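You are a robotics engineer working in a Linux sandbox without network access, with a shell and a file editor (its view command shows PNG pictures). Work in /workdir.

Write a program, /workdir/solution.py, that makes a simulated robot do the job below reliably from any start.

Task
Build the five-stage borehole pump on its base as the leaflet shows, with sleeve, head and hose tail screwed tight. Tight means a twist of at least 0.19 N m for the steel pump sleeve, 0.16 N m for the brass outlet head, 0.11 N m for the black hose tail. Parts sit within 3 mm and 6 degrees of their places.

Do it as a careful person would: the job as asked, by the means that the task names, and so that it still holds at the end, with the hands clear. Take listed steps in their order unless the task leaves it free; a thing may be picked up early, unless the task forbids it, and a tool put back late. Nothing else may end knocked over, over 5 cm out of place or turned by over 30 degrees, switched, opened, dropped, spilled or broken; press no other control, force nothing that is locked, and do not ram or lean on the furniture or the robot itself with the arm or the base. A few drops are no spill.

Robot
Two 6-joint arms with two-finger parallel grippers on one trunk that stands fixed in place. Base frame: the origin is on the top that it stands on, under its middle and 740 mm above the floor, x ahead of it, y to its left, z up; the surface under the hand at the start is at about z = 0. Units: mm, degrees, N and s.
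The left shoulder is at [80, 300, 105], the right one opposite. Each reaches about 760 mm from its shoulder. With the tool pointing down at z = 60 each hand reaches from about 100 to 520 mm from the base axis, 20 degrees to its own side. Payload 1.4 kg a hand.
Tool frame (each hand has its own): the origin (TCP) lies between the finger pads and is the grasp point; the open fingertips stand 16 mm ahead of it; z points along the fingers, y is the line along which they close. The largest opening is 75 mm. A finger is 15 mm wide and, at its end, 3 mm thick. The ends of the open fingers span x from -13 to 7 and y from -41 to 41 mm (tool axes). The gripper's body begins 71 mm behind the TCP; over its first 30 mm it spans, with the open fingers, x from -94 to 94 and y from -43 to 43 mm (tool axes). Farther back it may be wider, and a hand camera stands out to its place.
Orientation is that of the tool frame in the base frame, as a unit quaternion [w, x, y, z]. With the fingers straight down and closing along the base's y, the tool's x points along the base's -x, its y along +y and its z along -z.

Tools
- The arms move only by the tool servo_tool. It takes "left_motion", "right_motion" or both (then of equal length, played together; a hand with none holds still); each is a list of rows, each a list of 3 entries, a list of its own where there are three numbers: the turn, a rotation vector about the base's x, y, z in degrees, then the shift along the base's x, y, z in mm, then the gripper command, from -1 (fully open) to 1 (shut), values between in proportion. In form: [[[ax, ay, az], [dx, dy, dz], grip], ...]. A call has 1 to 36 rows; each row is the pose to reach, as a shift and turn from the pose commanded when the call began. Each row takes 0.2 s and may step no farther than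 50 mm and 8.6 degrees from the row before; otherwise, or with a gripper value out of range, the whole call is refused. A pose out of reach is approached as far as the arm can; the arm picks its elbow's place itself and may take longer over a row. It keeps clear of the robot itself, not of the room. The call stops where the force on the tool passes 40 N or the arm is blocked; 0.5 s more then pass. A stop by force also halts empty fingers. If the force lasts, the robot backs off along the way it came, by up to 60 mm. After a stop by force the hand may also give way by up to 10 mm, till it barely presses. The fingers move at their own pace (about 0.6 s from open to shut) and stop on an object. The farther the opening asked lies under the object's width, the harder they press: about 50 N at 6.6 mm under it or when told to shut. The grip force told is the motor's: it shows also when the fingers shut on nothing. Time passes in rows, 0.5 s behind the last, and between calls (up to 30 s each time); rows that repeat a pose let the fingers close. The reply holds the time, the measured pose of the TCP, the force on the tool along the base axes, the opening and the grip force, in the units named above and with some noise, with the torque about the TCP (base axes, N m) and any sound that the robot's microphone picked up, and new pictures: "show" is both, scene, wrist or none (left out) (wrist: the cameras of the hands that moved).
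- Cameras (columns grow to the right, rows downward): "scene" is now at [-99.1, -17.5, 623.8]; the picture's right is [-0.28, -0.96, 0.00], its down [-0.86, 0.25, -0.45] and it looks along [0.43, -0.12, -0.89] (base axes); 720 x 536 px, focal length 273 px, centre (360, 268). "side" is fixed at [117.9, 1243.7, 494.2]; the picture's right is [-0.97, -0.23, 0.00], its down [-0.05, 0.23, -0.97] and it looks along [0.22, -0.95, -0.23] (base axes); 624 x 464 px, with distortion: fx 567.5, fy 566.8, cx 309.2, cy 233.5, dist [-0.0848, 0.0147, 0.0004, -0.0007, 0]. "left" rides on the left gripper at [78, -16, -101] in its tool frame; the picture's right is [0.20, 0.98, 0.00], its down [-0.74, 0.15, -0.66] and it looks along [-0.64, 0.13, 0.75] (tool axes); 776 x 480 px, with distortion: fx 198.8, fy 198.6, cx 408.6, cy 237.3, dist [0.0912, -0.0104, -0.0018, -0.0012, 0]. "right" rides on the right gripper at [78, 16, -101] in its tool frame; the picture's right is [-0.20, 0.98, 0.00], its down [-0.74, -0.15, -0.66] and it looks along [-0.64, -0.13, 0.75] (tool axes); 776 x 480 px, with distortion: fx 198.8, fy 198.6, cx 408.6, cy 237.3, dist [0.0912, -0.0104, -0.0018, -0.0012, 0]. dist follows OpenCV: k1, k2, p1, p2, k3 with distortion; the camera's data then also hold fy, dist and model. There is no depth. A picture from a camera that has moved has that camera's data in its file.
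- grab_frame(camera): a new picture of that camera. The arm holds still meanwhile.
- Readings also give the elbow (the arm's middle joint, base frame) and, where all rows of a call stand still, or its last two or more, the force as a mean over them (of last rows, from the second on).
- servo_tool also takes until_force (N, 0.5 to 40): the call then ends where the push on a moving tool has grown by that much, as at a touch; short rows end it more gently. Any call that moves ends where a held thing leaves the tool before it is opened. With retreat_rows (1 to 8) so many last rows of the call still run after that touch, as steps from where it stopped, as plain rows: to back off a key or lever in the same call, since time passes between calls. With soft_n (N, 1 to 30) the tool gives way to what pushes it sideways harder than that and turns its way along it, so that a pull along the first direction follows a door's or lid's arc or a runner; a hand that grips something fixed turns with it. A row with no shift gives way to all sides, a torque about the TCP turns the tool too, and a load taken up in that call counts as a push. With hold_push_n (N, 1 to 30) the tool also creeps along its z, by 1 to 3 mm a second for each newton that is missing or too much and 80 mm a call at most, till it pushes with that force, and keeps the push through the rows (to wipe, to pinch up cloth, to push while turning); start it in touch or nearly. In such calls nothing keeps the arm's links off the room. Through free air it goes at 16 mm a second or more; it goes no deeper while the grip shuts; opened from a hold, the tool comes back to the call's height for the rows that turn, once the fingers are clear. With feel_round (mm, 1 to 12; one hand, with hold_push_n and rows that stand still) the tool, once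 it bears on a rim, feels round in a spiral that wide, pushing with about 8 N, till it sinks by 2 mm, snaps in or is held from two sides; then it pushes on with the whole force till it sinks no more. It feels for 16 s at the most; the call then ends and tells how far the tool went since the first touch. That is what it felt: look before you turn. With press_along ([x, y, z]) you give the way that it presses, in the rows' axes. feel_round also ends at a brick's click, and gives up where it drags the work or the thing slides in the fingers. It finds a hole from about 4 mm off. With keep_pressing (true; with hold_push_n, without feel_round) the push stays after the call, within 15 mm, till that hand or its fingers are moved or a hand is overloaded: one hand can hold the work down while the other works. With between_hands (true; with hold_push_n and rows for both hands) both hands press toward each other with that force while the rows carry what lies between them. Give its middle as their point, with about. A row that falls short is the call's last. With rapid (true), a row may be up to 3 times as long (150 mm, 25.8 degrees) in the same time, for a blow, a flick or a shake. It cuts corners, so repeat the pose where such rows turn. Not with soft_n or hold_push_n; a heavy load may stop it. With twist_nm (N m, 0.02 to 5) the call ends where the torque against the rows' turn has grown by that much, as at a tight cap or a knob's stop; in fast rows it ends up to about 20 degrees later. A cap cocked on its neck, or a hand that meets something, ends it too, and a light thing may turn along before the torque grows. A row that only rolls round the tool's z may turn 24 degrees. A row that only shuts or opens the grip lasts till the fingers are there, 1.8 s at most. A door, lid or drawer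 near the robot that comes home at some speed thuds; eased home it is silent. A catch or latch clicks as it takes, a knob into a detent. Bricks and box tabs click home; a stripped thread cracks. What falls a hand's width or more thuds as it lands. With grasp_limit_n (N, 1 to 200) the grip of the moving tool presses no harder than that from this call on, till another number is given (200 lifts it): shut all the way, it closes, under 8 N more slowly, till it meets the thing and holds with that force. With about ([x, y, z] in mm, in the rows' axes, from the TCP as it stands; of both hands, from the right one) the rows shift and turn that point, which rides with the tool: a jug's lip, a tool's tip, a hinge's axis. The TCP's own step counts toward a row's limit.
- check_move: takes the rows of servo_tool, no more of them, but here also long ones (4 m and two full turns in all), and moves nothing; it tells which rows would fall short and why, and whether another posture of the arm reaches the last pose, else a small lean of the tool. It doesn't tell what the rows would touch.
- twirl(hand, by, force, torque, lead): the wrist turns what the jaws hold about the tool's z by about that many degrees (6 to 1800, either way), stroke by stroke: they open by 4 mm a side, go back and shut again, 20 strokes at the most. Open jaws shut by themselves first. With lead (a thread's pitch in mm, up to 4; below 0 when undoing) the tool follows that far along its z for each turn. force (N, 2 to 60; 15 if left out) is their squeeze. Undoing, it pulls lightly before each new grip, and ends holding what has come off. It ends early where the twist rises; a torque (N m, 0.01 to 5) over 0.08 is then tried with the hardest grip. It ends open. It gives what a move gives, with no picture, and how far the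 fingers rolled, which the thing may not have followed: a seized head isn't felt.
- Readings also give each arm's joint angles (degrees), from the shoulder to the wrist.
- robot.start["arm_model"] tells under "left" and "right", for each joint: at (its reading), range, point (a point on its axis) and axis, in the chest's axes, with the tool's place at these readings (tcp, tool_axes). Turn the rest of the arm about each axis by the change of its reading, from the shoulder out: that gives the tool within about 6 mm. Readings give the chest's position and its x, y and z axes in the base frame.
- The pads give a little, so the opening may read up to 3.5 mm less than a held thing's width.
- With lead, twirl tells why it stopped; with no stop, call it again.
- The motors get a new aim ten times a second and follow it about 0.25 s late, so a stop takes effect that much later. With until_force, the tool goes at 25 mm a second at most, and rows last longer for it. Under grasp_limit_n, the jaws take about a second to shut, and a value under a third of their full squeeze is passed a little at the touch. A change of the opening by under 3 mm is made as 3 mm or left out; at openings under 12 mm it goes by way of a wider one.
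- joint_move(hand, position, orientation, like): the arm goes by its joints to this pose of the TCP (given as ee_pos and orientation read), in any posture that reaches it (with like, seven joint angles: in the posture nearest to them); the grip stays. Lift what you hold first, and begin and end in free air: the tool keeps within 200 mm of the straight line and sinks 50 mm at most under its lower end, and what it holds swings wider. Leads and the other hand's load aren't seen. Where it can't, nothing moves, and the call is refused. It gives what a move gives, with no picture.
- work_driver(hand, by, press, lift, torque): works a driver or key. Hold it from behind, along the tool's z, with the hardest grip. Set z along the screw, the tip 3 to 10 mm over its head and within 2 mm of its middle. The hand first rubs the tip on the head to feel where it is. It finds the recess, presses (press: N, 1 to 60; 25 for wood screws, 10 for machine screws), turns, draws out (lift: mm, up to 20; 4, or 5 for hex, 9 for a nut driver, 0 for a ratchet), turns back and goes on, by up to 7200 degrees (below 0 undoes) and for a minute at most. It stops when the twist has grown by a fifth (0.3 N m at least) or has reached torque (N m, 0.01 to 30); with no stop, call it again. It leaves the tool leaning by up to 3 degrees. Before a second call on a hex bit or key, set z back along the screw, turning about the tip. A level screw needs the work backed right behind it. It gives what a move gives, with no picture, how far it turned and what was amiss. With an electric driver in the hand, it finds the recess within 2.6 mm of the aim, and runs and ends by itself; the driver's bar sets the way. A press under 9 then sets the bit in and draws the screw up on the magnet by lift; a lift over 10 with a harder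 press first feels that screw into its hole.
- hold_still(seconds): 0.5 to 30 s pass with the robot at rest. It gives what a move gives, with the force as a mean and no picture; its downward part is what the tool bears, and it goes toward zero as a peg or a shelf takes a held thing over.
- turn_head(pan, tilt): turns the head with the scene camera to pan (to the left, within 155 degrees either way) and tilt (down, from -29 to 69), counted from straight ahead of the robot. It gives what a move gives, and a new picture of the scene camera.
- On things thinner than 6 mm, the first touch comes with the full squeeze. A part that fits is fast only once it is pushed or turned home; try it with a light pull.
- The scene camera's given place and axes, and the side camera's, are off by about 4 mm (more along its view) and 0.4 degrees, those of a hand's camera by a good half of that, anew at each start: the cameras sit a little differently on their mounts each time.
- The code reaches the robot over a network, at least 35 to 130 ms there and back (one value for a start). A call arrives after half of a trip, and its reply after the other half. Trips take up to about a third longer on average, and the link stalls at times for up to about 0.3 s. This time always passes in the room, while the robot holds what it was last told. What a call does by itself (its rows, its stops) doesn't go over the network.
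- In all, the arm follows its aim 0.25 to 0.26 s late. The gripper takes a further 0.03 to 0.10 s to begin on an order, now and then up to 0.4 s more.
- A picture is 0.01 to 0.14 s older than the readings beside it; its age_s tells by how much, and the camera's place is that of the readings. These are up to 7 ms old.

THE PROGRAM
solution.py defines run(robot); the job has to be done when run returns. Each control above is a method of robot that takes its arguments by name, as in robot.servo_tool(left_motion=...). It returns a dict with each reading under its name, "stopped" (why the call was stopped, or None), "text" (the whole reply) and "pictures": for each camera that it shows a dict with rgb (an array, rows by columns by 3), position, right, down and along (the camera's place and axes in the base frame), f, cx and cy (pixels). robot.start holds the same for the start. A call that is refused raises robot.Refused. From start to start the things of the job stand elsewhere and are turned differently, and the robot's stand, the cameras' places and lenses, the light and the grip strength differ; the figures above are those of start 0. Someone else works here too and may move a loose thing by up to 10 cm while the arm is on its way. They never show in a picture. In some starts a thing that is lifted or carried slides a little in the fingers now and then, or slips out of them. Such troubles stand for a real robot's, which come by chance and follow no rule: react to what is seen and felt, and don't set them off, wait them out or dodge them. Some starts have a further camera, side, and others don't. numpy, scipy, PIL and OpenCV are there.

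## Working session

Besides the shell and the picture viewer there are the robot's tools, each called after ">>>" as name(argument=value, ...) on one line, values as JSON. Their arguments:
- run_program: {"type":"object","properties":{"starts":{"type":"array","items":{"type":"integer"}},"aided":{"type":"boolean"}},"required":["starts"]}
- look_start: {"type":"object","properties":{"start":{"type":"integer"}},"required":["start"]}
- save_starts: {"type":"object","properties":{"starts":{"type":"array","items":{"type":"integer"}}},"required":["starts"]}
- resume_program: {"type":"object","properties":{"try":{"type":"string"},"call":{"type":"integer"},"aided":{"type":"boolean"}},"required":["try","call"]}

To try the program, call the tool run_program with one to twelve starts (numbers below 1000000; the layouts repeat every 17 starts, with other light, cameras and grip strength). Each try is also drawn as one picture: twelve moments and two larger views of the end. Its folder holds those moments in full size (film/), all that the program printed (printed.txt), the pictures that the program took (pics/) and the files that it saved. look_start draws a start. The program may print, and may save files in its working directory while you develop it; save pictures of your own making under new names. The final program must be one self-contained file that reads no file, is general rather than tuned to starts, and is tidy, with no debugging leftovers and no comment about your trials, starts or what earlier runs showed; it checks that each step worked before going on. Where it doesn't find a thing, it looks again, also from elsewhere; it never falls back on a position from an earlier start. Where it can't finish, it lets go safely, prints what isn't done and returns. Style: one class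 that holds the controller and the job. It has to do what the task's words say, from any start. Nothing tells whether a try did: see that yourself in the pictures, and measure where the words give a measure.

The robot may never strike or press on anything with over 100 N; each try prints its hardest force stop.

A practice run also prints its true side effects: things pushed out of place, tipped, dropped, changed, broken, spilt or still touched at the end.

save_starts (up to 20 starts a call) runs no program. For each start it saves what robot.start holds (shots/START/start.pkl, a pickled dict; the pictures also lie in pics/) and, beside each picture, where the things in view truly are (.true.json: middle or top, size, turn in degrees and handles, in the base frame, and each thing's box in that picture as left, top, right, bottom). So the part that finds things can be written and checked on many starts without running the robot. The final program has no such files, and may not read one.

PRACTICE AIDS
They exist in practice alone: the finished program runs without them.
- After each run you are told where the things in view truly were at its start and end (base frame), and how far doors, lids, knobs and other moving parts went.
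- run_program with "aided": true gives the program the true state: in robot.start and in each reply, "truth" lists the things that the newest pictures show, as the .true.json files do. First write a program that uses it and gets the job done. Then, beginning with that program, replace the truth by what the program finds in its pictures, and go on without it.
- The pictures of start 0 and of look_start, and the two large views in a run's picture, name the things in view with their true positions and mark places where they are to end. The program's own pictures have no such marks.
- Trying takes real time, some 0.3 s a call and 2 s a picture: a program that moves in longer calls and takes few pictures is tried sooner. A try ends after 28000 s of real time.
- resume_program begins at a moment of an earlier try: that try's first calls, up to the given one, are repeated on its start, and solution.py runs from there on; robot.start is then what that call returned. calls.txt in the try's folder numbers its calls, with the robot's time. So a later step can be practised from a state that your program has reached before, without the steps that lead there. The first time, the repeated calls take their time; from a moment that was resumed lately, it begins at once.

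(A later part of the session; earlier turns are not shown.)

```bash
cd /workdir/dev; sed -n 1,400p src/d_job.py
```

```text
# ---------------------------------------------------------------- the job

STAGE = 19.0
HEXAGON_TOP = 162.5
# The leaflet's steps: each part, and the height of its foot in the finished pump.
STEPS = ([("strainer", 31.0)]
         + [(kind, SHAFT_FOOT + STAGE * k) for k in range(5) for kind in ("impeller", "diffuser")]
         + [("spider", SHAFT_FOOT + 5 * STAGE), ("sleeve", 60.5), ("head", 180.0), ("valve", 206.5), ("tail", 207.0)])
SEATS = dict(STEPS)

# How each part is held for fitting: the pads' height on it, its width there, and the tool's pitches, best first.
GRIPS = {
    "strainer": (26, 60, (44, 38, 50, 30)),
    "impeller": (18, 16.5, (40, 34, 48, 28)),
    "diffuser": (14, 54, (42, 36, 48, 30)),
    "spider": (11, 54, (40, 34, 48, 28)),
    "sleeve": (62, 60, (60, 70, 80, 90, 100, 110)),
    "head": (22, 60, (44, 38, 52, 32)),
    "valve": (23, 12, (40, 34, 48)),
    "tail": (33, 23, (44, 36, 52)),
}
# The height at which a part that has fallen over is taken by its full width.
WAISTS = {"strainer": 15, "impeller": 4, "diffuser": 7, "spider": 5, "head": 14, "valve": 4, "tail": 7}
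# How each threaded part is turned: the pads' height, its width there, the squeeze (N), the twist asked for (N m).
THREADS = {"sleeve": (108, 60, 32, 0.19), "head": (21.5, 60, 32, 0.16), "tail": (13, 41, 40, 0.11)}
RUNS = {"sleeve": 5.0, "head": 4.0, "tail": 4.0}  # how far each sinks as it is screwed home
THREAD_TURNS = 3.0
HARDEST = 200  # lifts the limit on the squeeze
CLOSE_LOOK = 3.0  # the score of a part that a hand's camera has seen from near by
# Joint moves that lift the hand, as a way round what stands on the bench.
DETOURS = np.array([(0, 0, 0, 0, 0, 0), (0, -7, 0, 0, 0, 0), (0, -15, 0, 0, 0, 0), (0, -25, 20, 0, 0, 0),
                    (0, -28, 0, 0, 0, 0), (0, -45, 25, 0, 0, 0)], float)
SWINGS = (0, 30, -30, 60, -60, 80, -80, 120, -120, 95, -95, 108, -108)  # of the hand, from pointing outward
BENCH = np.mgrid[100:600:10, -520:530:10, 0:1].transpose(1, 2, 3, 0)[:, :, 0].astype(float)


def hold(pads, pitch):
    """The tool's frame in the frame of the part that it holds."""
    return pose(UP * pads - leaning(pitch) @ PAD, leaning(pitch))


def end_for_end(kind):
    return pose(UP * height(kind), rot([180, 0, 0]))


def squared(frame):
    """A held part's frame in the tool's, with its axis put midway between the pads and parallel to them."""
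    axis = unit(frame[:3, 2] * [1, 0, 1])
    return pose(frame[:3, 3] * [1, 0, 1], np.c_[np.cross([0, 1, 0], axis), [0, 1, 0], axis])


def jaws(opening):
    return float(np.clip(1 - 2 * opening / FULL_OPENING, -1, 1))


def fallen(part):
    return part.kind != "sleeve" and tilt_of(part.frame) > 55


def footprint(part):
    """Upright posts that enclose a loose part."""
    kind = part.kind
    count = 1 + int(np.ceil((height(kind) * norm(part.frame[:2, 2]) - 1) / 26))
    spots = apply(part.frame, UP * np.linspace(0, height(kind), count)[:, None])
    return [(*spot[:2], radius(kind) + 2, rims(kind, part.frame)[..., 2].max()) for spot in spots]


def off_bench(points, hand):
    """Whether the hand's points, as placed, keep the fingertips and the bulk of the hand off the bench."""
    return points[:, 2].min() > 1 and points[hand[:, 2] < -30, 2].min() > 7


def sits(part, level):
    return abs(part.frame[2, 3] - level) < 2.8 and tilt_of(part.frame) < 4


def fused(measures, frame, slack):
    """The shift and turn from a frame that best agree with some measures of it, each a frame and its weight."""
    weight, pull = np.diag(1 / np.array(slack) ** 2), np.zeros(6)
    for seen, trust in filter(None, measures):
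        weight, pull = weight + trust, pull + trust @ offset(seen, frame)
    return np.linalg.solve(weight, pull)


class PumpBuilder:
    def __init__(self, robot):
        self.robot = robot
        self.arms = [make_arm(name, robot.start) for name in ("left", "right")]
        self.base = None
        self.built = list(BARE_BASE)  # what is known to sit on the pump, each with the height of its foot
        self.in_doubt = False  # the next part may be on the pump already
        self.reversed = False  # the sleeve has proved to be on upside down
        self.top_end = None  # which way the sleeve's top points on the bench, once that is known
        self.parts = []  # the loose parts on the bench
        self.furniture = []
        self.bare = np.zeros(BENCH.shape[:2])  # how far round each spot the bench shows bare
        self.dropped = set()  # kinds of part that may lie any way up
        self.misses = []  # where a part was expected and not seen
        self.failures = []  # joints from which a grasp failed

    # ------------------------------------------------------------ moving

    def call(self, tool, **arguments):
        try:
            return getattr(self.robot, tool)(**arguments)
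        except self.robot.Refused as reason:
            raise RuntimeError(f"the robot refused: {reason}") from reason

    def play(self, commands, **options):
        """Sends each arm its list of joint commands as tool rows. False if the robot stopped early."""
        count = max(len(rows) for _, rows in commands)
        tracks = [np.array([arm.aim] + rows + rows[-1:] * (count - len(rows))) for arm, rows in commands]
        pieces = np.ones(count, int)
        for (arm, _), track in zip(commands, tracks):
            tools = [chain(arm, joints)[0] for joints in track]
            steps = np.array([offset(last, first) for first, last in zip(tools, tools[1:])])
            need = np.maximum(norm(steps[:, :3], axis=1) / 45, norm(steps[:, 3:], axis=1) / 7.8)
            pieces = np.maximum(pieces, np.ceil(need).astype(int))
        tracks = [np.vstack([np.linspace(*ends, n + 1)[1:] for *ends, n in zip(track, track[1:], pieces)])
                  for track in tracks]
        return all(self.send([(arm, track[first:first + 36]) for (arm, _), track in zip(commands, tracks)], options)
                   for first in range(0, pieces.sum(), 36))

    def send(self, commands, options):
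        """Makes one call of the servo, and checks that what the hands held is still there."""
        motions = {}
        for arm, rows in commands:
            steps = [offset(chain(arm, joints)[0], chain(arm, arm.aim)[0]) for joints in rows]
            motions[arm.name + "_motion"] = [[step[3:].tolist(), step[:3].tolist(), arm.grip] for step in steps]
        reply = self.call("servo_tool", **motions, **options)
        for arm in self.arms:
            read_arm(arm, reply)
        for arm, rows in commands:
            arm.aim = command_for(arm, arm.joints, 0) if reply["stopped"] else rows[-1]
        for arm in self.arms:
            if arm.held and arm.opening < arm.held.width - 4.5:
                self.dropped.add(arm.held.kind)
                self.in_doubt |= self.at_pump(tool_at(arm), 80)
                arm.held = None
                raise RuntimeError("a part slipped out of the fingers")
        return not reply["stopped"]

    def drive(self, paths, pace=32.0, touching=False):
        """Moves arms through joint waypoints at pace mm a row, leading each joint by its friction.

        In free air, what an arm falls short by is learnt as its sag. False if an arm didn't get there.
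        """
        commands, senses = [], []
        for arm, path in paths:
            rows, last, reached, sense = [], arm.joints, arm.joints, np.zeros(6)
            for goal in path:
                moves = abs(goal - reached) > 0.15
                sense = np.where(moves, np.sign(goal - reached), sense)
                reached = np.where(moves, goal, reached)
                step = offset(chain(arm, goal)[0], chain(arm, last)[0])
                count = int(max(norm(step[:3]), 5 * norm(step[3:]), 4 * abs(goal - last).max()) / pace) + 1
                shares = list(np.arange(1, count + 1) / count)
                if goal is path[-1] and pace > 12:
                    shares.insert(-1, 1 - 0.3 / count)
                rows += [command_for(arm, last + (goal - last) * share, sense) for share in shares]
                last = goal
            commands.append((arm, rows + rows[-1:]))
            senses.append(sense)
        done = self.play(commands)
        for (arm, path), sense in zip(paths, senses) if done and not touching else ():
            miss = path[-1] - arm.joints
            if abs(miss).max() > 4:
                arm.aim, done = command_for(arm, arm.joints, 0), False
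            else:
                arm.aim = arm.aim - (0.7 * miss - 0.5 * np.clip(miss, -0.35, 0.35)) * (sense != 0)
        return done

    def glide(self, arm, *targets, pace=16.0, touching=False):
        """Takes the tool along straight lines through the targets. False if it can't."""
        path, last, joints = [], tool_at(arm), arm.joints
        for target in targets:
            step = offset(target, last)
            count = int(max(norm(step[:3]) / 25, norm(step[3:]) / 8)) + 1
            for k in range(1, count + 1):
                joints = joints_for(arm, nudged(last, step * k / count), joints, margin=1.5)
                if joints is None:
                    return False
                path.append(joints)
            last = target
        return self.drive([(arm, path)], pace, touching)

    def set_jaws(self, arm, opening, **options):
        """Eases the joints where they stand and moves the fingers."""
        arm.grip = jaws(opening)
        self.play([(arm, [command_for(arm, arm.joints, 0)] * (5 if options else 3))], **options)

    def posts(self, without=None):
        """Everything that stands on the bench, as upright posts."""
        posts = [(0, 0, 55, 700)] + self.furniture
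        for x, y, _ in (arm.points[0] + arm.shift for arm in self.arms):
            posts += [(x, y, 62, 165), (x, y - 70, 47, 70), (x, y + 70, 47, 70)]
        if self.base is not None:
            spot = self.base[:2, 3]
            posts += [(x, y, 19, 12) for x, y, _ in apply(self.base, box(*[[-44, -15, 15, 44]] * 2, [0]))]
            posts += [(*spot, 41, 32), (*spot, 33, SHAFT_FOOT)]
            posts += [(*spot, radius(kind) + 1, z + height(kind)) for kind, z in self.built[1:]]
        return np.array(posts + [post for part in self.parts if part is not without for post in footprint(part)])

    def other(self, arm):
        return self.arms[arm is self.arms[0]]

    def obstacles(self, arm, without=None):
        other = self.other(arm)
        return self.posts(without), cKDTree(arm_points(other, other.joints, FULL_OPENING))

    def room(self, arm, joints, obstacles, opening=None):
        """The least gap round the arm at these joints."""
        points = arm_points(arm, joints, arm.opening if opening is None else opening)
        posts, other = obstacles
        apart = other.query(points, distance_upper_bound=90)[0].min()
        return min(clearance(points, posts), points[:, 2].min() + 15, apart - 25)

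    def travel(self, arm, goal):
        """Moves to the goal by the shortest of a few ways that keeps clear of everything."""
        obstacles, start = self.obstacles(arm), arm.joints
        enough = min(22, self.room(arm, start, obstacles) - 1, self.room(arm, goal, obstacles) - 1)
        ways = [[start, start + out, goal + back, goal] for out in DETOURS for back in DETOURS]
        ways = [np.clip(way, arm.limits[:, 0] + 1, arm.limits[:, 1] - 1) for way in ways]
        widest, path = -np.inf, []
        for way in sorted(ways, key=lambda way: norm(np.diff(way, axis=0), axis=1).sum()):
            legs = [(first, last) for first, last in zip(way, way[1:]) if abs(last - first).max() > 0]
            least = np.inf
            for first, last in legs:
                for joints in np.linspace(first, last, int(abs(last - first).max() / 3) + 2)[1:]:
                    least = min(least, self.room(arm, joints, obstacles))
                    if least <= widest:
                        break
            if least > widest:
                widest, path = least, [last for _, last in legs]
            if least >= enough:
                break
        return self.drive([(arm, path or [goal])])

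    def park(self, *arms):
        for arm in arms or sorted(self.arms, key=lambda arm: abs(arm.joints - PARKED).max()):
            for _ in range(2):
                if abs(arm.joints - PARKED).max() > 4:
                    self.travel(arm, PARKED)

    # ------------------------------------------------------------ looking

    def look(self, arm=None):
        """A new picture of a hand's camera or the scene's, with the robot masked out."""
        name = arm.name if arm else "scene"
        picture = self.call("grab_frame", camera=name)["pictures"][name]
        view = make_view(picture, tool_at(arm) @ arm.mount if arm else None)
        for other in self.arms:
            blocks = [apply(tool_at(other), filled(block)) for block in hand_blocks(other, other.opening)]
            for block in blocks[:-2] if other is arm else blocks + link_blocks(other):
                paint(view.hidden, view, block, 2)
        return view

    def find_fingers(self, arm):
        """Corrects the camera's mount by where it sees the fingers."""
        view = self.look(arm)
        view.frame, view.hidden = arm.mount, 0 * view.hidden
        sides = [strokes(FINGER_EDGE * [1, side, 1] + [0, side * arm.opening / 2, 0], 1.2) for side in (-1, 1)]
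        found = find(view, SimpleNamespace(fixed=np.vstack(sides)), np.eye(4), [2.5, 2.5, 2.5, 0.05, 0.05, 0.05])
        if found.score > 0.5:
            arm.mount = inv(found.frame) @ arm.mount

    def facing(self, arm):
        return bearing(self.base[:3, 3] - arm.points[0])

    def nearest_first(self, spot):
        return sorted(self.arms, key=lambda arm: norm(arm.points[0] - spot))

    def peer(self, arm, spot, back, level, pitch, swing=0, enough=25):
        """Takes the hand to where its camera sees the spot, if it can stand there with enough room."""
        toward, obstacles = bearing(spot - arm.points[0]) + swing, self.obstacles(arm)
        for more in (0, 8, 16):
            axes = rot(UP * toward) @ leaning(pitch + more)
            joints = joints_for(arm, pose(spot - back * heading(toward) + UP * level, axes))
            if joints is not None and self.room(arm, joints, obstacles) > enough:
                return self.travel(arm, joints)
        return False

    def learn_arm(self, arm):
        """Looks at the base from several poses, to find how far the arm's joints are off their readings."""
        looks = [(150, 170, 30, 0), (80, 130, 42, -35), (80, 130, 42, 35), (200, 75, 30, 0), (70, 110, 55, 0),
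                 (75, 195, 32, 0), (170, 200, 30, 25), (170, 200, 30, -25), (110, 200, 35, 0)]
        anchor, model = self.base @ pose(UP * 50), shape([(kind, z - 50) for kind, z in BARE_BASE])
        for look in looks:
            if len(arm.sights) >= 6 or not self.peer(arm, self.base[:3, 3], *look, enough=20 if arm.sights else 45):
                continue
            view = self.look(arm)
            for part in self.parts:
                paint_part(view.hidden, view, part.kind, part.frame)
            if len(arm.sights) < 2:
                found = find(view, model, anchor, [18, 18, 18, 5, 5, 5], box(*[[-5, 0, 5]] * 3), 12)
            else:
                found = find(view, model, anchor, [6, 6, 6, 2, 2, 2], tries=8)
            if found.score > 0.44:
                spread = inv(found.weight) + np.diag([1, 1, 1, 0.3, 0.3, 0.3]) ** 2
                root = np.linalg.cholesky(inv(spread)).T
                arm.sights.append((arm.joints, inv(view.frame) @ found.frame, anchor, root))
                calibrate(arm)
        self.park(arm)

    def remaining(self):
        return STEPS[len(self.built) - len(BARE_BASE):]

    def loose(self, kind):
        return [part for part in self.parts if part.kind == kind]

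    def forget(self, part):
        self.parts = [other for other in self.parts if other is not part]

    def survey(self, arm=None):
        """Brings the map of loose parts up to date from a new picture; what that doesn't show stays as it was."""
        view = self.look(arm)
        for kind, z in self.built:
            paint_part(view.hidden, view, kind, self.base @ pose(UP * z), 1)
        paint(view.hidden, view, apply(self.base, box([-57, 57], [-57, 57], [0, 8])))
        paint(view.hidden, view, box([-60, 50], [-50, 50], [0, 50]))
        rows, columns = view.hidden.shape
        ground = on_level(view, np.mgrid[:rows:4, :columns:4].transpose(1, 2, 0)[..., ::-1], 10)
        near = np.min([norm(ground[..., :2] - other.points[0][:2], axis=2) for other in self.arms], 0) < 720
        near &= (ground[..., 0] > 20) & (abs(ground[..., 1]) < 600)
        near &= norm(ground - view.frame[:3, 3], axis=2) < 2 * view.frame[2, 3]
        region = cv2.resize(near.astype(np.uint8), None, fx=4, fy=4)[:rows, :columns]
        wood = bare_wood(view)
        if arm is None:
            big, self.furniture = find_furniture(view)
            region *= 1 - big
            bare = sample(wood.astype(np.float32), project(view, BENCH)) > 0.3
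            self.bare = 10 * cv2.distanceTransform(np.pad(bare, 1).astype(np.uint8), cv2.DIST_L2, 5)[1:-1, 1:-1]
        clutter = np.where(view.hidden, 0.3, ~wood).astype(np.float32)
        needed = [kind for kind, _ in self.remaining()]
        found = [part for kind in sorted(set(needed)) for part in spot_parts(view, kind, region, clutter)]
        view.hidden |= 1 - region
        found += [part for part in self.parts if part.score == CLOSE_LOOK
                  or visible(view, project(view, rims(part.kind, part.frame))).mean() < 0.85]
        self.parts = []
        for part in sorted(found, key=lambda part: -part.score - (part.kind == "sleeve")):
            spot = middle(part.kind, part.frame) * [1, 1, 0]
            gap = min((clearance(spot[None], np.array(footprint(other))) for other in self.parts), default=np.inf)
            mistaken = sum(kind == part.kind and norm(place - spot) < 20 for kind, place in self.misses) > 1
            likely = part.score > 0.9 + max(abs(spot[1]) - 500, 0) / 120 and not mistaken
            if likely and gap > 0.5 * radius(part.kind) and len(self.loose(part.kind)) < needed.count(part.kind):
                self.parts.append(part)

    def search(self, kind):
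        """Looks for a part from the head and then, till one shows, from the hands."""
        self.park()
        self.survey()
        behind = self.base[:3, 3] + 150 * unit(self.base[:3, 3] + [100, 0, 0])
        spots = [place for name, place in self.misses[-1:] if name == kind] + [behind]
        for spot in spots + list(box([450, 250], [0, 250, -250, 480, -480], [0])):
            for arm in self.nearest_first(spot)[:1 + (spot is behind)]:
                swings = () if self.loose(kind) else (0, 30, -30, 55, -55)
                if any(self.peer(arm, spot, 140, 200, 12, swing) for swing in swings):
                    self.survey(arm)
                    self.park(arm)

    def locate(self, arm, part, slack):
        """The part as the hand's camera sees it, or None. One that may have fallen is tried in all its lies."""
        view, kind, frames = self.look(arm), part.kind, [part.frame]
        if kind in self.dropped and slack > 5 and not self.at_pump(part.frame):
            trials = [resting(kind, middle(kind, part.frame), *lie) for lie in lies(kind)]
            trials.sort(key=lambda frame: -match_map(view, lone(kind), frame, 36).max())
            frames += trials[:3] + [frame for frame in trials[3:] if abs(frame[2, 2]) > 0.99]
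        found = []
        for frame in frames:
            askew, tipped = slack / 2 if abs(frame[2, 2]) < 0.9 else 0.01, 3 if kind in self.dropped else 0.5
            turns = UP * np.array([-8, -4, 0, 4, 8] if askew > 2.5 else [0])[:, None]
            found.append(find_part(view, kind, frame, [slack, slack, 2, tipped, tipped, askew], turns))
        best = max(found, key=lambda seen: seen.score + 0.03 * (seen is found[0]))
        return best if best.score > 0.28 else None

    # ------------------------------------------------------------ picking up and setting down

    def grasps(self, part, choices):
        """Ways to take the part, each with its cost. choices: (arm, pitch, cost)."""
        kind, posts = part.kind, self.posts(without=part)
        pads, width = (WAISTS[kind], 2 * radius(kind)) if fallen(part) else GRIPS[kind][:2]
        opening = min(width + 20, FULL_OPENING)
        rise = max(40, rims(kind, part.frame)[..., 2].max() - apply(part.frame, UP * pads)[2] + 32)
        if self.at_pump(part.frame):
            rise = max(rise, self.top() + 15 - part.frame[2, 3])
        ends = [np.eye(4), end_for_end(kind)][:1 + (kind == "sleeve")]
        if kind == "sleeve" and self.top_end is not None:
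            ends = [end for end in ends if (part.frame @ end)[:3, 2] @ self.top_end > -0.3]
        ways = []
        for arm, pitch, cost in choices:
            hand, obstacles = hand_points(arm, opening), self.obstacles(arm, part)
            for end, spin in product(ends, range(0, 360, 10)):
                grip = end @ spun(spin) @ hold(pads, pitch)
                tool = part.frame @ grip
                points = apply(tool, hand)
                if abs(tool[2, 1]) > 0.6 or not off_bench(points, hand) or clearance(points, posts) < 2:
                    continue
                low = joints_for(arm, tool)
                high = None if low is None else joints_for(arm, pose(UP * rise) @ tool, low)
                if high is None:
```

```bash
cd /workdir/dev; sed -n 401,600p src/d_job.py
```

```text
                    continue
                room = min(self.room(arm, joints, obstacles, opening) for joints in (low, high))
                strain = max(abs(low[3]) - 70, 0) + abs(low[4] - 90) / 6 + abs(low[5]) / 10 + max(50 - high[2], 0) / 3
                strain += norm(tool[:2, 3] - arm.points[0][:2]) / 40 + 60 * abs(tool[2, 1]) + 3 * max(16 - room, 0)
                strain += 15 * sum(abs(high - joints).max() < 8 for joints in self.failures)
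                if room > 2:
                    ways.append(SimpleNamespace(arm=arm, part=part, grip=grip, end=end, width=width, opening=opening,
                                                high=high, rise=rise, cost=cost + strain))
        return ways

    def easiest(self, ways):
        """The easiest grasp, with a liking for parts that the pump will be in the way of as it grows."""
        def cost(way):
            beyond = way.part.frame[:2, 3] - self.base[:2, 3]
            return way.cost - 40 * (beyond[0] > 20 and norm(beyond) < 210)

        return min(ways, key=cost, default=None)

    def fitters(self, kind, seat):
        """The arms and pitches with which this part can be fitted, each with a cost."""
        low = seat + 45 * (kind == "sleeve")
        poses = [(self.top() + 22, 0), (low, 0)]
        if kind == "impeller":
            poses += list(product((low, self.top()), (-32, 32)))
        choices = []
        for arm, (rank, pitch) in product(self.arms, enumerate(GRIPS[kind][2])):
            tools = (self.over_base(arm, *where) @ hold(GRIPS[kind][0], pitch) for where in poses)
            if all(joints_for(arm, tool) is not None for tool in tools):
                choices.append((arm, pitch, 6 * rank + norm(self.base[:2, 3] - arm.points[0][:2]) / 40))
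        return choices

    def movers(self, part, cost=35):
        """The arms and pitches with which this part can at least be moved, or be stood up if it has fallen over."""
        if fallen(part):
            return [(arm, side * pitch, pitch) for arm, side, pitch in product(self.arms, (1, -1), range(45, 181, 10))]
        pitches = GRIPS["sleeve"][2] if part.kind == "sleeve" else (45, 35, 25, 15, 5)
        return [(arm, pitch, cost) for arm, pitch in product(self.arms, pitches)]

    def settle(self, arm, grasp):
        """Brings the open hand the last few millimetres to where it is to grip."""
        for _ in range(4):
            self.glide(arm, grasp, pace=4, touching=True)
            miss = offset(tool_at(arm), grasp)
            if norm(miss[:2]) < 2.5 and abs(miss[2]) < 1.5:
                break

    def hover(self, way):
        """Brings the open hand over the part, by sight. False if the part isn't there or lies another way."""
        arm, part = way.arm, way.part
        for slack in (10, 4, 4):
            seen = self.locate(arm, part, slack)
            if seen is None:
                self.misses.append((part.kind, middle(part.kind, part.frame) * [1, 1, 0]))
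                return False
            if seen.frame[:3, 2] @ part.frame[:3, 2] < 0.9:
                self.parts.append(SimpleNamespace(kind=part.kind, frame=seen.frame, score=CLOSE_LOOK))
                return False
            tipping = np.cross(part.frame[:3, 2], seen.frame[:3, 2])
            part.frame = pose(seen.frame[:3, 3], rot(np.degrees(tipping)) @ part.frame[:3, :3])
            above = pose(UP * way.rise) @ part.frame @ way.grip
            if norm(offset(above, tool_at(arm))[:2]) < 5:
                break
            self.glide(arm, above)
        return True

    def pick(self, way):
        """Takes the part and lifts it. False, with the hand empty and above the part, if that fails."""
        arm, part = way.arm, way.part
        arm.grip = jaws(FULL_OPENING)
        self.failures.append(way.high)
        ready = self.travel(arm, way.high) and self.hover(way)
        self.forget(part)
        if not ready:
            return False
        grasp = part.frame @ way.grip
        arm.grip = jaws(way.opening)
        self.glide(arm, pose(UP * 18) @ grasp, pose(UP * 8) @ grasp)
        self.settle(arm, grasp)
        self.set_jaws(arm, 0)
        if abs(arm.opening - way.width + 1.5) < 4:
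            frame = squared(inv(tool_at(arm)) @ part.frame @ way.end)
            arm.held = SimpleNamespace(kind=part.kind, width=arm.opening, frame=frame)
            self.glide(arm, pose(UP * 15) @ grasp, pace=6, touching=True)
            self.glide(arm, pose(UP * way.rise) @ grasp, touching=self.at_pump(part.frame))
            if tool_at(arm)[2, 3] > grasp[2, 3] + way.rise / 2:
                self.failures.pop()
                return True
        arm.held = None
        self.set_jaws(arm, FULL_OPENING)
        self.glide(arm, pose(UP * way.rise) @ grasp)
        return False

    def clear_spots(self, kind, arms):
        """Places on the bench with room for a part, well apart, those handiest for these arms first."""
        spots, posts = BENCH.reshape(-1, 3), self.posts()
        gaps = np.minimum((norm(spots[:, None, :2] - posts[:, :2], axis=2) - posts[:, 2]).min(1), self.bare.ravel() + 8)
        gaps -= max(radius(kind), height(kind) / 2)
        reach = np.min([norm(spots - arm.points[0], axis=1) for arm in arms], 0)
        order, chosen = np.argsort(abs(reach - 370) / 6 - np.minimum(gaps, 60)), []
        for spot in spots[order[gaps[order] > 12]]:
            if all(norm(spot - other) > 35 for other in chosen):
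                chosen.append(spot)
                yield spot

    def releases(self, arm, arms):
        """Poses in which the hand can leave its part on the bench, upright ones first, each with how it will lie."""
        kind, obstacles, hand = arm.held.kind, self.obstacles(arm), hand_points(arm, FULL_OPENING)
        sides = [(sign * tilt,) * 2 for tilt in TILTS[kind] for sign in (1, -1)]
        flops = [(tilt, 0) for tilt in (15, -15, 30, -30, 40, -40) if kind != "sleeve"]
        for tilt, rest in [(0, 0)] + flops + sides:
            if not off_bench(apply(resting(kind, (0, 0), tilt) @ inv(arm.held.frame), hand), hand):
                continue
            for spot in islice(self.clear_spots(kind, arms), 120):
                for swing in SWINGS[::-1] if rest else SWINGS:
                    toward = bearing(spot - arm.points[0]) + swing
                    frame = resting(kind, spot, tilt, toward)
                    low = joints_for(arm, frame @ inv(arm.held.frame), margin=6)
                    if low is None or self.room(arm, low, obstacles, FULL_OPENING) < 12:
                        continue
                    high = joints_for(arm, pose(UP * 50) @ frame @ inv(arm.held.frame), low, margin=6)
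                    if high is not None:
                        yield frame, high, SimpleNamespace(kind=kind, frame=resting(kind, spot, rest, toward), score=2)
                        if not rest:
                            break

    def set_down(self, arm, fitters=()):
        """Puts the held part on a clear place of the bench, from where it is easy to go on with it."""
        kind, options, arm.local = arm.held.kind, [], np.zeros(3)
        known = kind == "sleeve" and self.top_end is not None
        for frame, high, part in islice(self.releases(arm, [fitter for fitter, _, _ in fitters] or [arm]), 30):
            if known:
                self.top_end = part.frame[:3, 2]
            ways = self.grasps(part, fitters if fitters and not fallen(part) else self.movers(part))
            cost = min((way.cost for way in ways), default=200) + 150 * fallen(part)
            options.append((cost + len(options), frame, high, part))
            if min(option[0] for option in options) < (245 if fallen(part) else 35 if fitters else 60) + len(options):
                break
        if not options:
            raise RuntimeError("there is no room to set a part down")
        _, frame, high, part = min(options, key=lambda option: option[0])
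        if known:
            self.top_end = part.frame[:3, 2]
        if not self.travel(arm, high):
            raise RuntimeError("the arm was stopped on its way")
        self.check_hold(arm, self.look(arm), 2.5)
        tool = frame @ inv(arm.held.frame)
        self.glide(arm, pose(UP * 12) @ tool)
        self.glide(arm, pose(UP * -5) @ tool, pace=4, touching=True)
        self.let_go(arm)
        self.glide(arm, pose(UP * 50) @ tool)
        self.parts.append(part)
        self.in_doubt = False

    def fetch(self, kind, seat):
        """Gets a part into a hand that can fit it, by way of a better place or lie on the bench if need be."""
        fitters = self.fitters(kind, seat)
        for attempt in range(10):
            self.search(kind)
            wanted = self.loose(kind)
            if not wanted:
                self.in_doubt = True
                raise RuntimeError("it is nowhere to be seen")
            direct = [way for part in wanted if not fallen(part) for way in self.grasps(part, fitters)]
            way = self.easiest(direct)
            if way is None or way.cost > 55:
                relays = [way for part in wanted for way in self.grasps(part, self.movers(part, 50 + 10 * attempt))]
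                way = self.easiest(direct + relays)
            spot = middle(kind, wanted[0].frame)
            for part in sorted(self.parts, key=lambda part: norm(middle(part.kind, part.frame) - spot))[1:]:
                if way is None and norm(middle(part.kind, part.frame) - spot) < 200:
                    way = self.easiest(self.grasps(part, self.movers(part)))
            if way is None:
                self.forget(wanted[0])
                self.misses.append((kind, spot * [1, 1, 0]))
            elif self.pick(way):
                if any(way is other for other in direct):
                    return way.arm
                self.set_down(way.arm, fitters if way.part.kind == kind else ())
        raise RuntimeError("it can't be picked up")
```

```bash
cd /workdir/dev; cat src/e_job.py
```

```text
    # ------------------------------------------------------------ fitting

    def top(self):
        return max(z + height(kind) for kind, z in self.built)

    def at_pump(self, frame, reach=45):
        return bool(norm((frame - self.base)[:2, 3]) < reach)

    def over_base(self, arm, level, swing=0.0):
        """The frame of a part on the pump's axis, turned to suit this arm."""
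        return pose(self.base[:3, 3] + UP * level) @ spun(self.facing(arm) + swing)

    def part_at(self, arm):
        return tool_at(arm) @ arm.held.frame

    def level(self, arm):
        """The height of the held part's foot."""
        return self.part_at(arm)[2, 3]

    def swing(self, arm):
        """How far the hand is turned about the pump's axis from facing it."""
        return bearing(rot(-UP * (self.facing(arm) + 90)) @ tool_at(arm)[:3, 1])

    def tool_for(self, arm, level, swing=0.0, aside=(0, 0)):
        """The tool's frame that puts the held part upright on the pump's axis."""
        return pose((*aside, 0)) @ self.over_base(arm, level, swing) @ inv(arm.held.frame)

    def check_hold(self, arm, view, slack):
        """Corrects the part's place in the hand by the hand's own picture, searching wider if it matches badly."""
        frame, view.frame = view.frame, arm.mount
        pivot = pose(UP * apply(inv(arm.held.frame), PAD)[2])
        model, best = shape([(arm.held.kind, -pivot[2, 3])]), None
        for reach, turns in ((slack, (0, -2 * slack, 2 * slack)), (5, range(-30, 31, 5))):
            found = find(view, model, arm.held.frame @ pivot, [reach, 0.3, reach, 0.2, max(turns) / 2, 0.2],
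                         [(0, turn, 0) for turn in turns], 8)
            best = found if best is None or found.score > best.score + 0.06 else best
            if best.score > 0.45:
                break
        view.frame = frame
        if best.score > 0.3:
            arm.held.frame = squared(best.frame @ inv(pivot))

    def watch_pose(self, watcher, arm, level):
        """Joints at which the other hand's camera sees the seat from the side, or None."""
        poses = [joints_for(arm, self.tool_for(arm, level + rise, swing))
                 for rise, swing in ((20, 0), (0, -34), (0, 34), (-60, 0))]
        worker = [arm_points(arm, joints, FULL_OPENING) for joints in [arm.joints] + poses if joints is not None]
        obstacles = self.posts(), cKDTree(np.vstack(worker))
        side = np.sign(self.facing(watcher) - self.facing(arm))
        aims = (32, 44), (-32, 44), (32, 56), (0, 44)
        for far, apart, (askew, pitch) in product((170, 210, 260, 330), (90, 75, 105, 60), aims):
            sight = self.facing(arm) + side * apart
            axes = rot(UP * (sight - side * askew)) @ leaning(pitch)
            camera = self.base[:3, 3] + UP * (level + 0.2 * far) - far * heading(sight)
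            joints = joints_for(watcher, pose(camera - axes @ watcher.mount[:3, 3], axes))
            if joints is not None and self.room(watcher, joints, obstacles) > 28:
                return joints
        return None

    def mark(self, level):
        """A model of what shows of the pump below this height, with its origin there."""
        shown = [(kind, z - level) for kind, z in self.built if z + height(kind) > level - 110 and kind != "valve"]
        if any(kind == "sleeve" for kind, _ in shown):
            shown = [(kind, z) for kind, z in shown if kind in THREADS]
        return shape(shown)

    def compare(self, view, kind, part, level):
        """Where a part that was found in a view lies against the pump there, and the weight of that; or None."""
        gate = self.base @ pose(UP * level)
        paint_part(view.hidden, view, kind, part.frame, 2)
        view.field = None
        mark = find(view, self.mark(level), gate, [2.5, 2.5, 2.5, 0.4, 0.4, 0.01], tries=8)
        if min(part.score, mark.score) < 0.3:
            return None
        ray = np.r_[unit(gate[:3, 3] - view.frame[:3, 3]), 0, 0, 0]
        spread = inv(part.weight) + inv(mark.weight) + 25 * np.outer(ray, ray)
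        return gate @ inv(mark.frame) @ part.frame, inv(spread + np.diag([0.15, 0.15, 0.3, 0.3, 0.3, 9]) ** 2)

    def sight(self, arm, eyes, level):
        """Measures the held part against the pump at this height, and corrects the arm by that."""
        kind, measures = arm.held.kind, []
        for eye in eyes:
            view = self.look(eye)
            if eye is arm:
                self.check_hold(arm, view, 1.5)
                part = SimpleNamespace(frame=self.part_at(arm), score=1, weight=np.diag([25, 25, 4, 0.2, 0.2, 1]))
            else:
                part = find(view, lone(kind), self.part_at(arm), [2.5, 2.5, 2.5, 1.5, 1.5, 0.01], tries=8)
            measures.append(self.compare(view, kind, part, level))
        step = fused(measures, self.part_at(arm), [3, 3, 3, 1.5, 1.5, 0.01])
        arm.held.frame = squared(inv(tool_at(arm)) @ nudged(self.part_at(arm), np.r_[0, 0, 0, step[3:]]))
        arm.local = arm.local + step[:3]

    def bring(self, arm, rim):
        """Takes the held part to above the pump, and the other hand to where it sees the rim.

        Returns the hands that watch.
        """
        watcher, top = self.other(arm), self.top()
        self.check_hold(arm, self.look(arm), 2.5)
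        overs = [self.over_base(arm, top + 24) @ pose(axes=rot([0, -lean, 0])) for lean in (0, 5, 10, 15)]
        goals = [joints for over in overs if (joints := joints_for(arm, over @ inv(arm.held.frame))) is not None]
        if not goals or not self.travel(arm, goals[0]):
            raise RuntimeError("the hand can't bring it over the pump")
        post = self.watch_pose(watcher, arm, rim)
        eyes = [arm, watcher] if post is not None and self.travel(watcher, post) else [arm]
        self.check_hold(arm, self.look(arm), 2.5)
        self.glide(arm, self.tool_for(arm, top + 12))
        self.sight(arm, eyes if rim > top - 30 else [arm], top)
        return eyes

    def off_axis(self, arm, aside=(0, 0)):
        return norm((self.part_at(arm) - self.base)[:2, 3] - aside)

    def centre(self, arm, eyes, rim, aside):
        """Holds the part just over a rim and lines it up by sight."""
        for _ in range(3):
            if not self.glide(arm, self.tool_for(arm, rim + 5, aside=aside), pace=5, touching=True):
                raise RuntimeError("the hand can't hold it square")
            self.sight(arm, eyes, rim)
            if self.off_axis(arm, aside) < 1.3:
                break

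    def enter(self, arm, eyes, rim, depth):
        """Pecks with the held part at a rim till its foot gets that far below it.

        The head and the tail have no shaft to guide them and tip in the fingers if they catch the rim, so they are
        pressed less and are looked at again.
        """
        unguided = arm.held.kind in ("head", "tail")
        for attempt in range(12):
            aside = 0.3 * max(attempt - 2, 0) * heading(137 * attempt) - heading(self.facing(arm))
            aside = aside[:2] * (0.5 if unguided else 1)
            self.centre(arm, eyes, rim, aside)
            self.glide(arm, self.tool_for(arm, rim - depth - (5 if unguided else 8), 0, aside), pace=3, touching=True)
            if unguided:
                self.sight(arm, eyes, rim)
            square = not unguided or self.off_axis(arm) < 2 and tilt_of(self.part_at(arm)) < 4
            if self.level(arm) < rim - depth and square:
                return True
        return False

    def key(self, arm):
        """Turns the impeller to and fro on the shaft's shoulder till it drops onto the hexagon."""
        for swing in (0, 11, 22, 33, 12, -6, -17, -28, -36, -14, 8, 28, 0):
            self.glide(arm, self.tool_for(arm, HEXAGON_TOP - 11, swing), pace=8, touching=True)
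            if self.level(arm) < HEXAGON_TOP - 5:
                return True
        return False

    def lowest(self, arm, seat):
        """How low the hand can take the part, with its palm clear of the shaft and its camera of the bench."""
        if arm.held.kind != "sleeve":
            tool = self.tool_for(arm, 0)
            return max(seat, SHAFT_TOP - tool[2, 3] - min(62 / max(-tool[2, 2], 0.1), 86))
        for level in np.arange(seat, seat + 55, 5):
            tool = self.tool_for(arm, level)
            camera = apply(tool, hand_blocks(arm, 60)[-2])
            if joints_for(arm, tool) is not None and clearance(camera, self.posts()) > 10:
                return level
        return seat + 55

    def lower(self, arm, seat, press=5):
        """Guides the part down to its seat, or as far as the hand can, easing it off where it catches."""
        goal, swing, stalls = self.lowest(arm, seat), self.swing(arm), 0
        press *= goal == seat
        while self.level(arm) > goal + 2.5 and stalls < 6:
            before, stride = self.level(arm), 12 if stalls else 28
            aside = -(1 + stalls / 3) * heading(self.facing(arm) + 40 * (stalls % 3 - 1) * (stalls > 0))[:2]
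            if stalls:
                swing -= 8 * np.sign(swing)
                self.glide(arm, self.tool_for(arm, before + 4, swing, aside), pace=5, touching=True)
            self.glide(arm, self.tool_for(arm, max(goal - press, before - stride), swing, aside), pace=6, touching=True)
            stalls = stalls + 1 if self.level(arm) > before - 3 else 0
        return stalls < 6

    def fit_part(self, arm, rest):
        """Puts the held part on the pump and lets go of it. Returns the hands that can see it there."""
        kind, top = arm.held.kind, self.top()
        rim = {"strainer": SHAFT_FOOT, "diffuser": rest + 8.3, "tail": SEATS["head"] + height("head")}.get(kind, top)
        eyes = self.bring(arm, rim)
        self.in_doubt = True
        if rim < top and not self.lower(arm, rim + 12, 0):
            raise RuntimeError("it doesn't go over the shaft")
        if not self.enter(arm, eyes, rim, min(5, (rim - rest) / 2.5)):
            raise RuntimeError("it doesn't find its way in")
        if kind == "impeller" and not self.key(arm):
            raise RuntimeError("it doesn't take the hexagon")
        if not self.lower(arm, rest):
            raise RuntimeError("it doesn't slide home")
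        self.let_go(arm)
        self.back_off(arm)
        return eyes

    def let_go(self, arm):
        width, arm.held = arm.held.width, None
        self.set_jaws(arm, width + 25)

    def back_off(self, arm):
        """Draws the open hand away from the pump."""
        tool = tool_at(arm)
        back, across = -unit(tool[:3, 2] * [1, 1, 0]), tool[:3, 1]
        for rise, lean in ((14, 0), (10, 6), (6, 12), (6, 20)):
            first, last = np.r_[UP * 4 + back * 20, -across * lean / 4], np.r_[UP * rise + back * 70, -across * lean]
            if self.glide(arm, nudged(tool, first), nudged(tool, last)):
                break
        arm.local = np.zeros(3)

    def draw_off(self, arm):
        """Lifts the held part straight off the pump. False if it doesn't come."""
        clear, stalls = self.top() + 8, 0
        while self.level(arm) < clear and stalls < 3:
            before, part = self.level(arm), self.over_base(arm, self.level(arm), 0.6 * self.swing(arm))
            if tilt_of(self.part_at(arm)) > 8:
                part = self.part_at(arm)
            self.glide(arm, pose(UP * min(25, clear + 8 - before)) @ part @ inv(arm.held.frame), pace=6, touching=True)
            stalls += self.level(arm) < before + 3
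        return self.level(arm) > self.top() + 2

    def strays(self, view, kind, rest, least):
        """Matches better than least for a part that hangs on the pump above its seat, or sits cocked."""
        tips = box(*[[-30, -15, 0, 15, 30]] * 2, [0])
        found = [find_part(view, kind, self.base @ pose(UP * level), [5, 5, 6, 15, 15, 0.01], tips)
                 for level in np.arange(rest, max(self.top(), rest) + 10, 15)]
        return [part for part in found
                if part.score > least and part.frame[2, 3] > rest - 12 and likeness(view, kind, part.frame) > 0.5]

    def inspect(self, kind, rest, eyes=()):
        """The part as the hands' cameras see it on the pump, or None if it isn't there.

        eyes are the hands that saw it put there. Without them the hands go to look, and only a clear sight counts.
        """
        place, clear, faint, strays = self.base @ pose(UP * rest), [], [], []
        model = shape([(kind, 0)], [(name, z - rest) for name, z in self.built[-2:]])
        looks = [(self.base[:3, 3], back, rest + height(kind) + 25, 38) for back in (110, 160, 220)]
        for eye in eyes or [arm for arm in self.arms if any(self.peer(arm, *look) for look in looks)]:
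            view = self.look(eye)
            part = find(view, model, place, [3, 3, 4, 2, 2, 0.01], tries=8)
            plain = part.score > 0.55 and likeness(view, kind, part.frame) > 0.25
            if not plain:
                strays += self.strays(view, kind, rest, max(part.score + 0.05, 0.48))
            (clear if plain else faint).append(self.compare(view, kind, part, rest + min(height(kind), 30)))
        if not any(clear) and (strays or not eyes or not any(faint)):
            return max(strays, key=lambda stray: stray.score, default=None)
        frame = nudged(place, fused(clear if any(clear) else faint, place, [2, 2, 9, 5, 5, 0.01]))
        return SimpleNamespace(kind=kind, frame=frame, score=CLOSE_LOOK)

    # ------------------------------------------------------------ screwing

    def stroke_plan(self, kind, lift=6):
        """The arm, hold and swing that turn the part farthest in one stroke, and can then lift it that much."""
        level = SEATS[kind] + RUNS[kind]
        for swing, arm, pitch in product((50, 42, 34, 26), self.nearest_first(self.base[:3, 3]), (46, 52, 58)):
            grip = hold(THREADS[kind][0], pitch)
            poses = [(level + 6, -swing), (level + 6, swing), (level + lift, 0)]
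            if all(joints_for(arm, self.over_base(arm, *where) @ grip, margin=6) is not None for where in poses):
                return arm, grip, swing
        raise RuntimeError("no hand can turn it")

    def reach_round(self, arm, grip, swing, opening):
        """Brings the open hand round the uppermost part of the pump."""
        level = self.built[-1][1]
        gate, tool = self.base @ pose(UP * level), self.over_base(arm, level, swing) @ grip
        joints = joints_for(arm, pose(UP * 6 - 50 * heading(self.facing(arm) + swing)) @ tool, margin=2)
        arm.grip = jaws(FULL_OPENING)
        if joints is None or not self.travel(arm, joints):
            raise RuntimeError("the hand can't get to it")
        seen = find(self.look(arm), self.mark(level), gate, [3, 3, 3, 0.5, 0.5, 0.01], tries=8)
        if seen.score > 0.3:
            arm.local = arm.local + (gate - seen.frame)[:3, 3]
        arm.grip = jaws(opening)
        self.glide(arm, tool, pace=10)

    def arc(self, arm, grip, level, first, last, **options):
        turns = np.linspace(first, last, int(abs(last - first) / 6) + 2)[1:]
        return self.glide(arm, *[self.over_base(arm, level, turn) @ grip for turn in turns], **options)

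    def twist(self, arm):
        """The torque about the pump's axis with which the part resists being screwed on."""
        return arm.moment[2] + np.cross(tool_at(arm)[:3, 3] - self.base[:3, 3], arm.force)[2] / 1000

    def recentre(self, arm, grip):
        """Corrects the arm by its hold: with the fingers shut on the part, the pump's axis lies midway between them."""
        tool = tool_at(arm)
        across = unit(tool[:3, 1] * [1, 1, 0])
        arm.local = arm.local - 0.7 * across * (across @ (tool @ inv(grip) - self.base)[:3, 3])

    def take_hold(self, arm, grip, level, swing, width, squeeze):
        """Swings the open hand to the start of a stroke and grips the part."""
        self.arc(arm, grip, level, self.swing(arm), swing, pace=35)
        self.settle(arm, self.over_base(arm, level, swing) @ grip)
        self.set_jaws(arm, 0, grasp_limit_n=squeeze)
        if abs(arm.opening - width) > 7:
            raise RuntimeError("the fingers miss it")
        self.recentre(arm, grip)

    def stroke(self, arm, grip, level, swing, goal, step):
        """Turns the gripped part on, in short steps once it resists. Returns how far, and the greatest twist."""
        at, most = swing, 0.0
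        while at > -swing and most < goal:
            last, at = at, max(at - step, -swing)
            self.arc(arm, grip, level, last, at, pace=30, touching=True)
            if self.twist(arm) > 0.14:
                self.play([(arm, [arm.aim] * 5)])
                most = max(most, self.twist(arm))
                step = 6 if most > 0.14 else step
        return swing - at, most

    def screw(self, kind):
        """Turns the part down stroke by stroke, till two holds in a row meet a twist well over that asked for.

        Returns the arm and the turns made, which are None if the part never came tight.
        """
        _, width, squeeze, tight = THREADS[kind]
        goal, opening = 2 * tight + 0.1, min(width + 22, FULL_OPENING)
        self.park()
        arm, grip, swing = self.stroke_plan(kind)
        self.reach_round(arm, grip, swing, opening)
        turns, firm, twist = 0.0, 0, 0.0
        while firm < 2 and turns < THREAD_TURNS + 2:
            level = SEATS[kind] + RUNS[kind] * max(1 - turns / THREAD_TURNS, 0)
            self.take_hold(arm, grip, level, swing, width, HARDEST if 0.14 < twist < goal else squeeze)
            step = 6 if twist > 0.14 else 20 if turns > 1.5 else 34
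            turned, twist = self.stroke(arm, grip, level, swing, goal, step)
            turns += turned / 360
            firm = firm + 1 if twist > goal else 0
            if twist < 0.14:
                self.recentre(arm, grip)
            self.set_jaws(arm, opening)
        self.set_jaws(arm, FULL_OPENING, grasp_limit_n=HARDEST)
        self.back_off(arm)
        return arm, turns if firm >= 2 else None

    def unscrew(self, kind):
        """Turns the part back, at the end under a light pull, till it comes free. Returns the arm that holds it."""
        self.park()
        arm, grip, swing = self.stroke_plan(kind, SHAFT_TOP + 15 - SEATS[kind])
        self.reach_round(arm, grip, -swing, FULL_OPENING)
        for turns in np.arange(0, THREAD_TURNS + 2, swing / 180):
            level = SEATS[kind] + RUNS[kind] * min(turns / THREAD_TURNS, 1)
            pull = 16 * (turns > THREAD_TURNS - 0.6)
            self.take_hold(arm, grip, level, -swing, THREADS[kind][1], HARDEST)
            frame = squared(inv(tool_at(arm)) @ self.over_base(arm, level, self.swing(arm)))
            self.arc(arm, grip, level + pull, -swing, swing, pace=20, touching=True)
            if (tool_at(arm) @ frame)[2, 3] > level + 6:
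                arm.held = SimpleNamespace(kind=kind, width=arm.opening, frame=frame)
                return arm
            self.recentre(arm, grip)
            self.set_jaws(arm, FULL_OPENING)
        raise RuntimeError("it doesn't come off")

    # ------------------------------------------------------------ the steps

    def prepare(self):
        """Finds the base and calibrates both arms on it."""
        if self.base is None:
            self.drive([(arm, [PARKED]) for arm in self.arms])
            for arm in self.arms:
                self.find_fingers(arm)
        for pan, tilt in ((0, 54), (15, 60), (-15, 48)):
            if self.base is None:
                self.call("turn_head", pan=pan, tilt=tilt)
                self.base = find_base(self.look())
        if self.base is None:
            raise RuntimeError("the pump's base is nowhere to be seen")
        self.survey()
        for arm in self.arms:
            self.learn_arm(arm)
        if not self.prepared():
            raise RuntimeError("a hand's camera doesn't find the base")

    def prepared(self):
        return all(len(arm.sights) > 1 for arm in self.arms)

    def add(self, kind, seat):
        """Fits the next part and looks at the result. If it doesn't sit right, it is taken off again."""
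        rest, part = seat + RUNS.get(kind, 0), None
        if not self.in_doubt:
            part = self.inspect(kind, rest, self.fit_part(self.fetch(kind, seat), rest))
        if part is None or not sits(part, rest):
            self.park()
            part = self.inspect(kind, rest)
        if part is not None and (sits(part, rest) or not self.take_off(part, seat)):
            self.built.append((kind, rest))
            self.misses, self.failures = [], []
        self.in_doubt = False

    def take_off(self, part, seat):
        """Moves a part that doesn't sit right to the bench. False if its thread holds it after all.

        Only one end of the sleeve takes the head's thread; in the other the head drops onto the rim.
        """
        kind = part.kind
        sunk = part.frame[2, 3] < seat + 1.2 and tilt_of(part.frame) < 4
        self.parts.append(part)
        self.park()
        way = self.easiest(self.grasps(part, self.fitters(kind, seat)) or self.grasps(part, self.movers(part)))
        missed = len(self.misses)
        if way is None or not self.pick(way):
            self.parts = [other for other in self.parts if not self.at_pump(other.frame)]
            if way and len(self.misses) == missed and kind in THREADS and tilt_of(part.frame) < 4:
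                return False
            raise RuntimeError("it sits badly and can't be taken off")
        self.reversed = kind == "head" and sunk
        self.set_down(way.arm, self.fitters(kind, seat))
        return True

    def tighten(self, kind):
        """Screws the uppermost part home. Unless it took its full turns, its height is checked by sight."""
        arm, turns = self.screw(kind)
        self.built.pop()
        self.in_doubt = True
        if turns is None:
            raise RuntimeError("its thread doesn't take")
        if turns < THREAD_TURNS - 0.5:
            part = self.inspect(kind, SEATS[kind], [arm])
            if part is None or not sits(part, SEATS[kind]):
                raise RuntimeError("it binds before it is home")
        self.built.append((kind, SEATS[kind]))
        self.in_doubt = False

    def turn_sleeve_over(self):
        """Takes the sleeve off and lays it down to be fitted the other way up; the spider is then checked again."""
        arm = self.unscrew("sleeve")
        self.built.pop()
        self.reversed, self.in_doubt = False, True
        if not self.draw_off(arm):
            raise RuntimeError("the sleeve sticks on the stages")
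        arm.held.frame = squared(arm.held.frame @ end_for_end("sleeve"))
        self.top_end = np.zeros(3)
        self.set_down(arm, self.fitters("sleeve", SEATS["sleeve"]))
        self.built.pop()
        self.in_doubt = True

    def recover(self):
        """Empties the hands safely and takes them clear."""
        for arm in sorted(self.arms, key=lambda arm: arm.held is not None):
            near = self.base is not None and self.at_pump(tool_at(arm))
            if arm.held and (not near or self.draw_off(arm)):
                self.set_down(arm)
            else:
                arm.held = None
                self.set_jaws(arm, FULL_OPENING, grasp_limit_n=HARDEST)
                if near:
                    self.back_off(arm)
            self.park(arm)
        self.misses = []

    def unscrewed(self):
        """The uppermost part, if it has yet to be screwed tight."""
        kind, z = self.built[-1]
        return kind if kind in THREADS and z > SEATS[kind] else None

    def advance(self):
        """Does the next thing that the pump needs."""
        if not self.prepared():
            self.prepare()
        elif self.unscrewed():
            self.tighten(self.unscrewed())
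        elif self.reversed and not self.in_doubt:
            self.turn_sleeve_over()
        else:
            self.add(*self.remaining()[0])

    def build(self):
        trouble, tries, best = None, 0, 0
        while (self.remaining() or self.unscrewed()) and tries < 24:
            tries, best = 0 if len(self.built) > best else tries + 1, max(best, len(self.built))
            try:
                if trouble:
                    self.recover()
                trouble = None
                self.advance()
            except RuntimeError as error:
                trouble, tries = error, tries + 2
        for _ in range(3):
            with suppress(RuntimeError):
                self.recover()
                break
        undone = [f"screw the {self.unscrewed()} tight"] * bool(self.unscrewed())
        undone += [f"fit the {kind}" for kind, _ in self.remaining()]
        reason = trouble or "it doesn't sit right"
        print(f"Not done: {', '.join(undone)} ({reason})." if undone else "The pump is built.")


def run(robot):
    PumpBuilder(robot).build()
```

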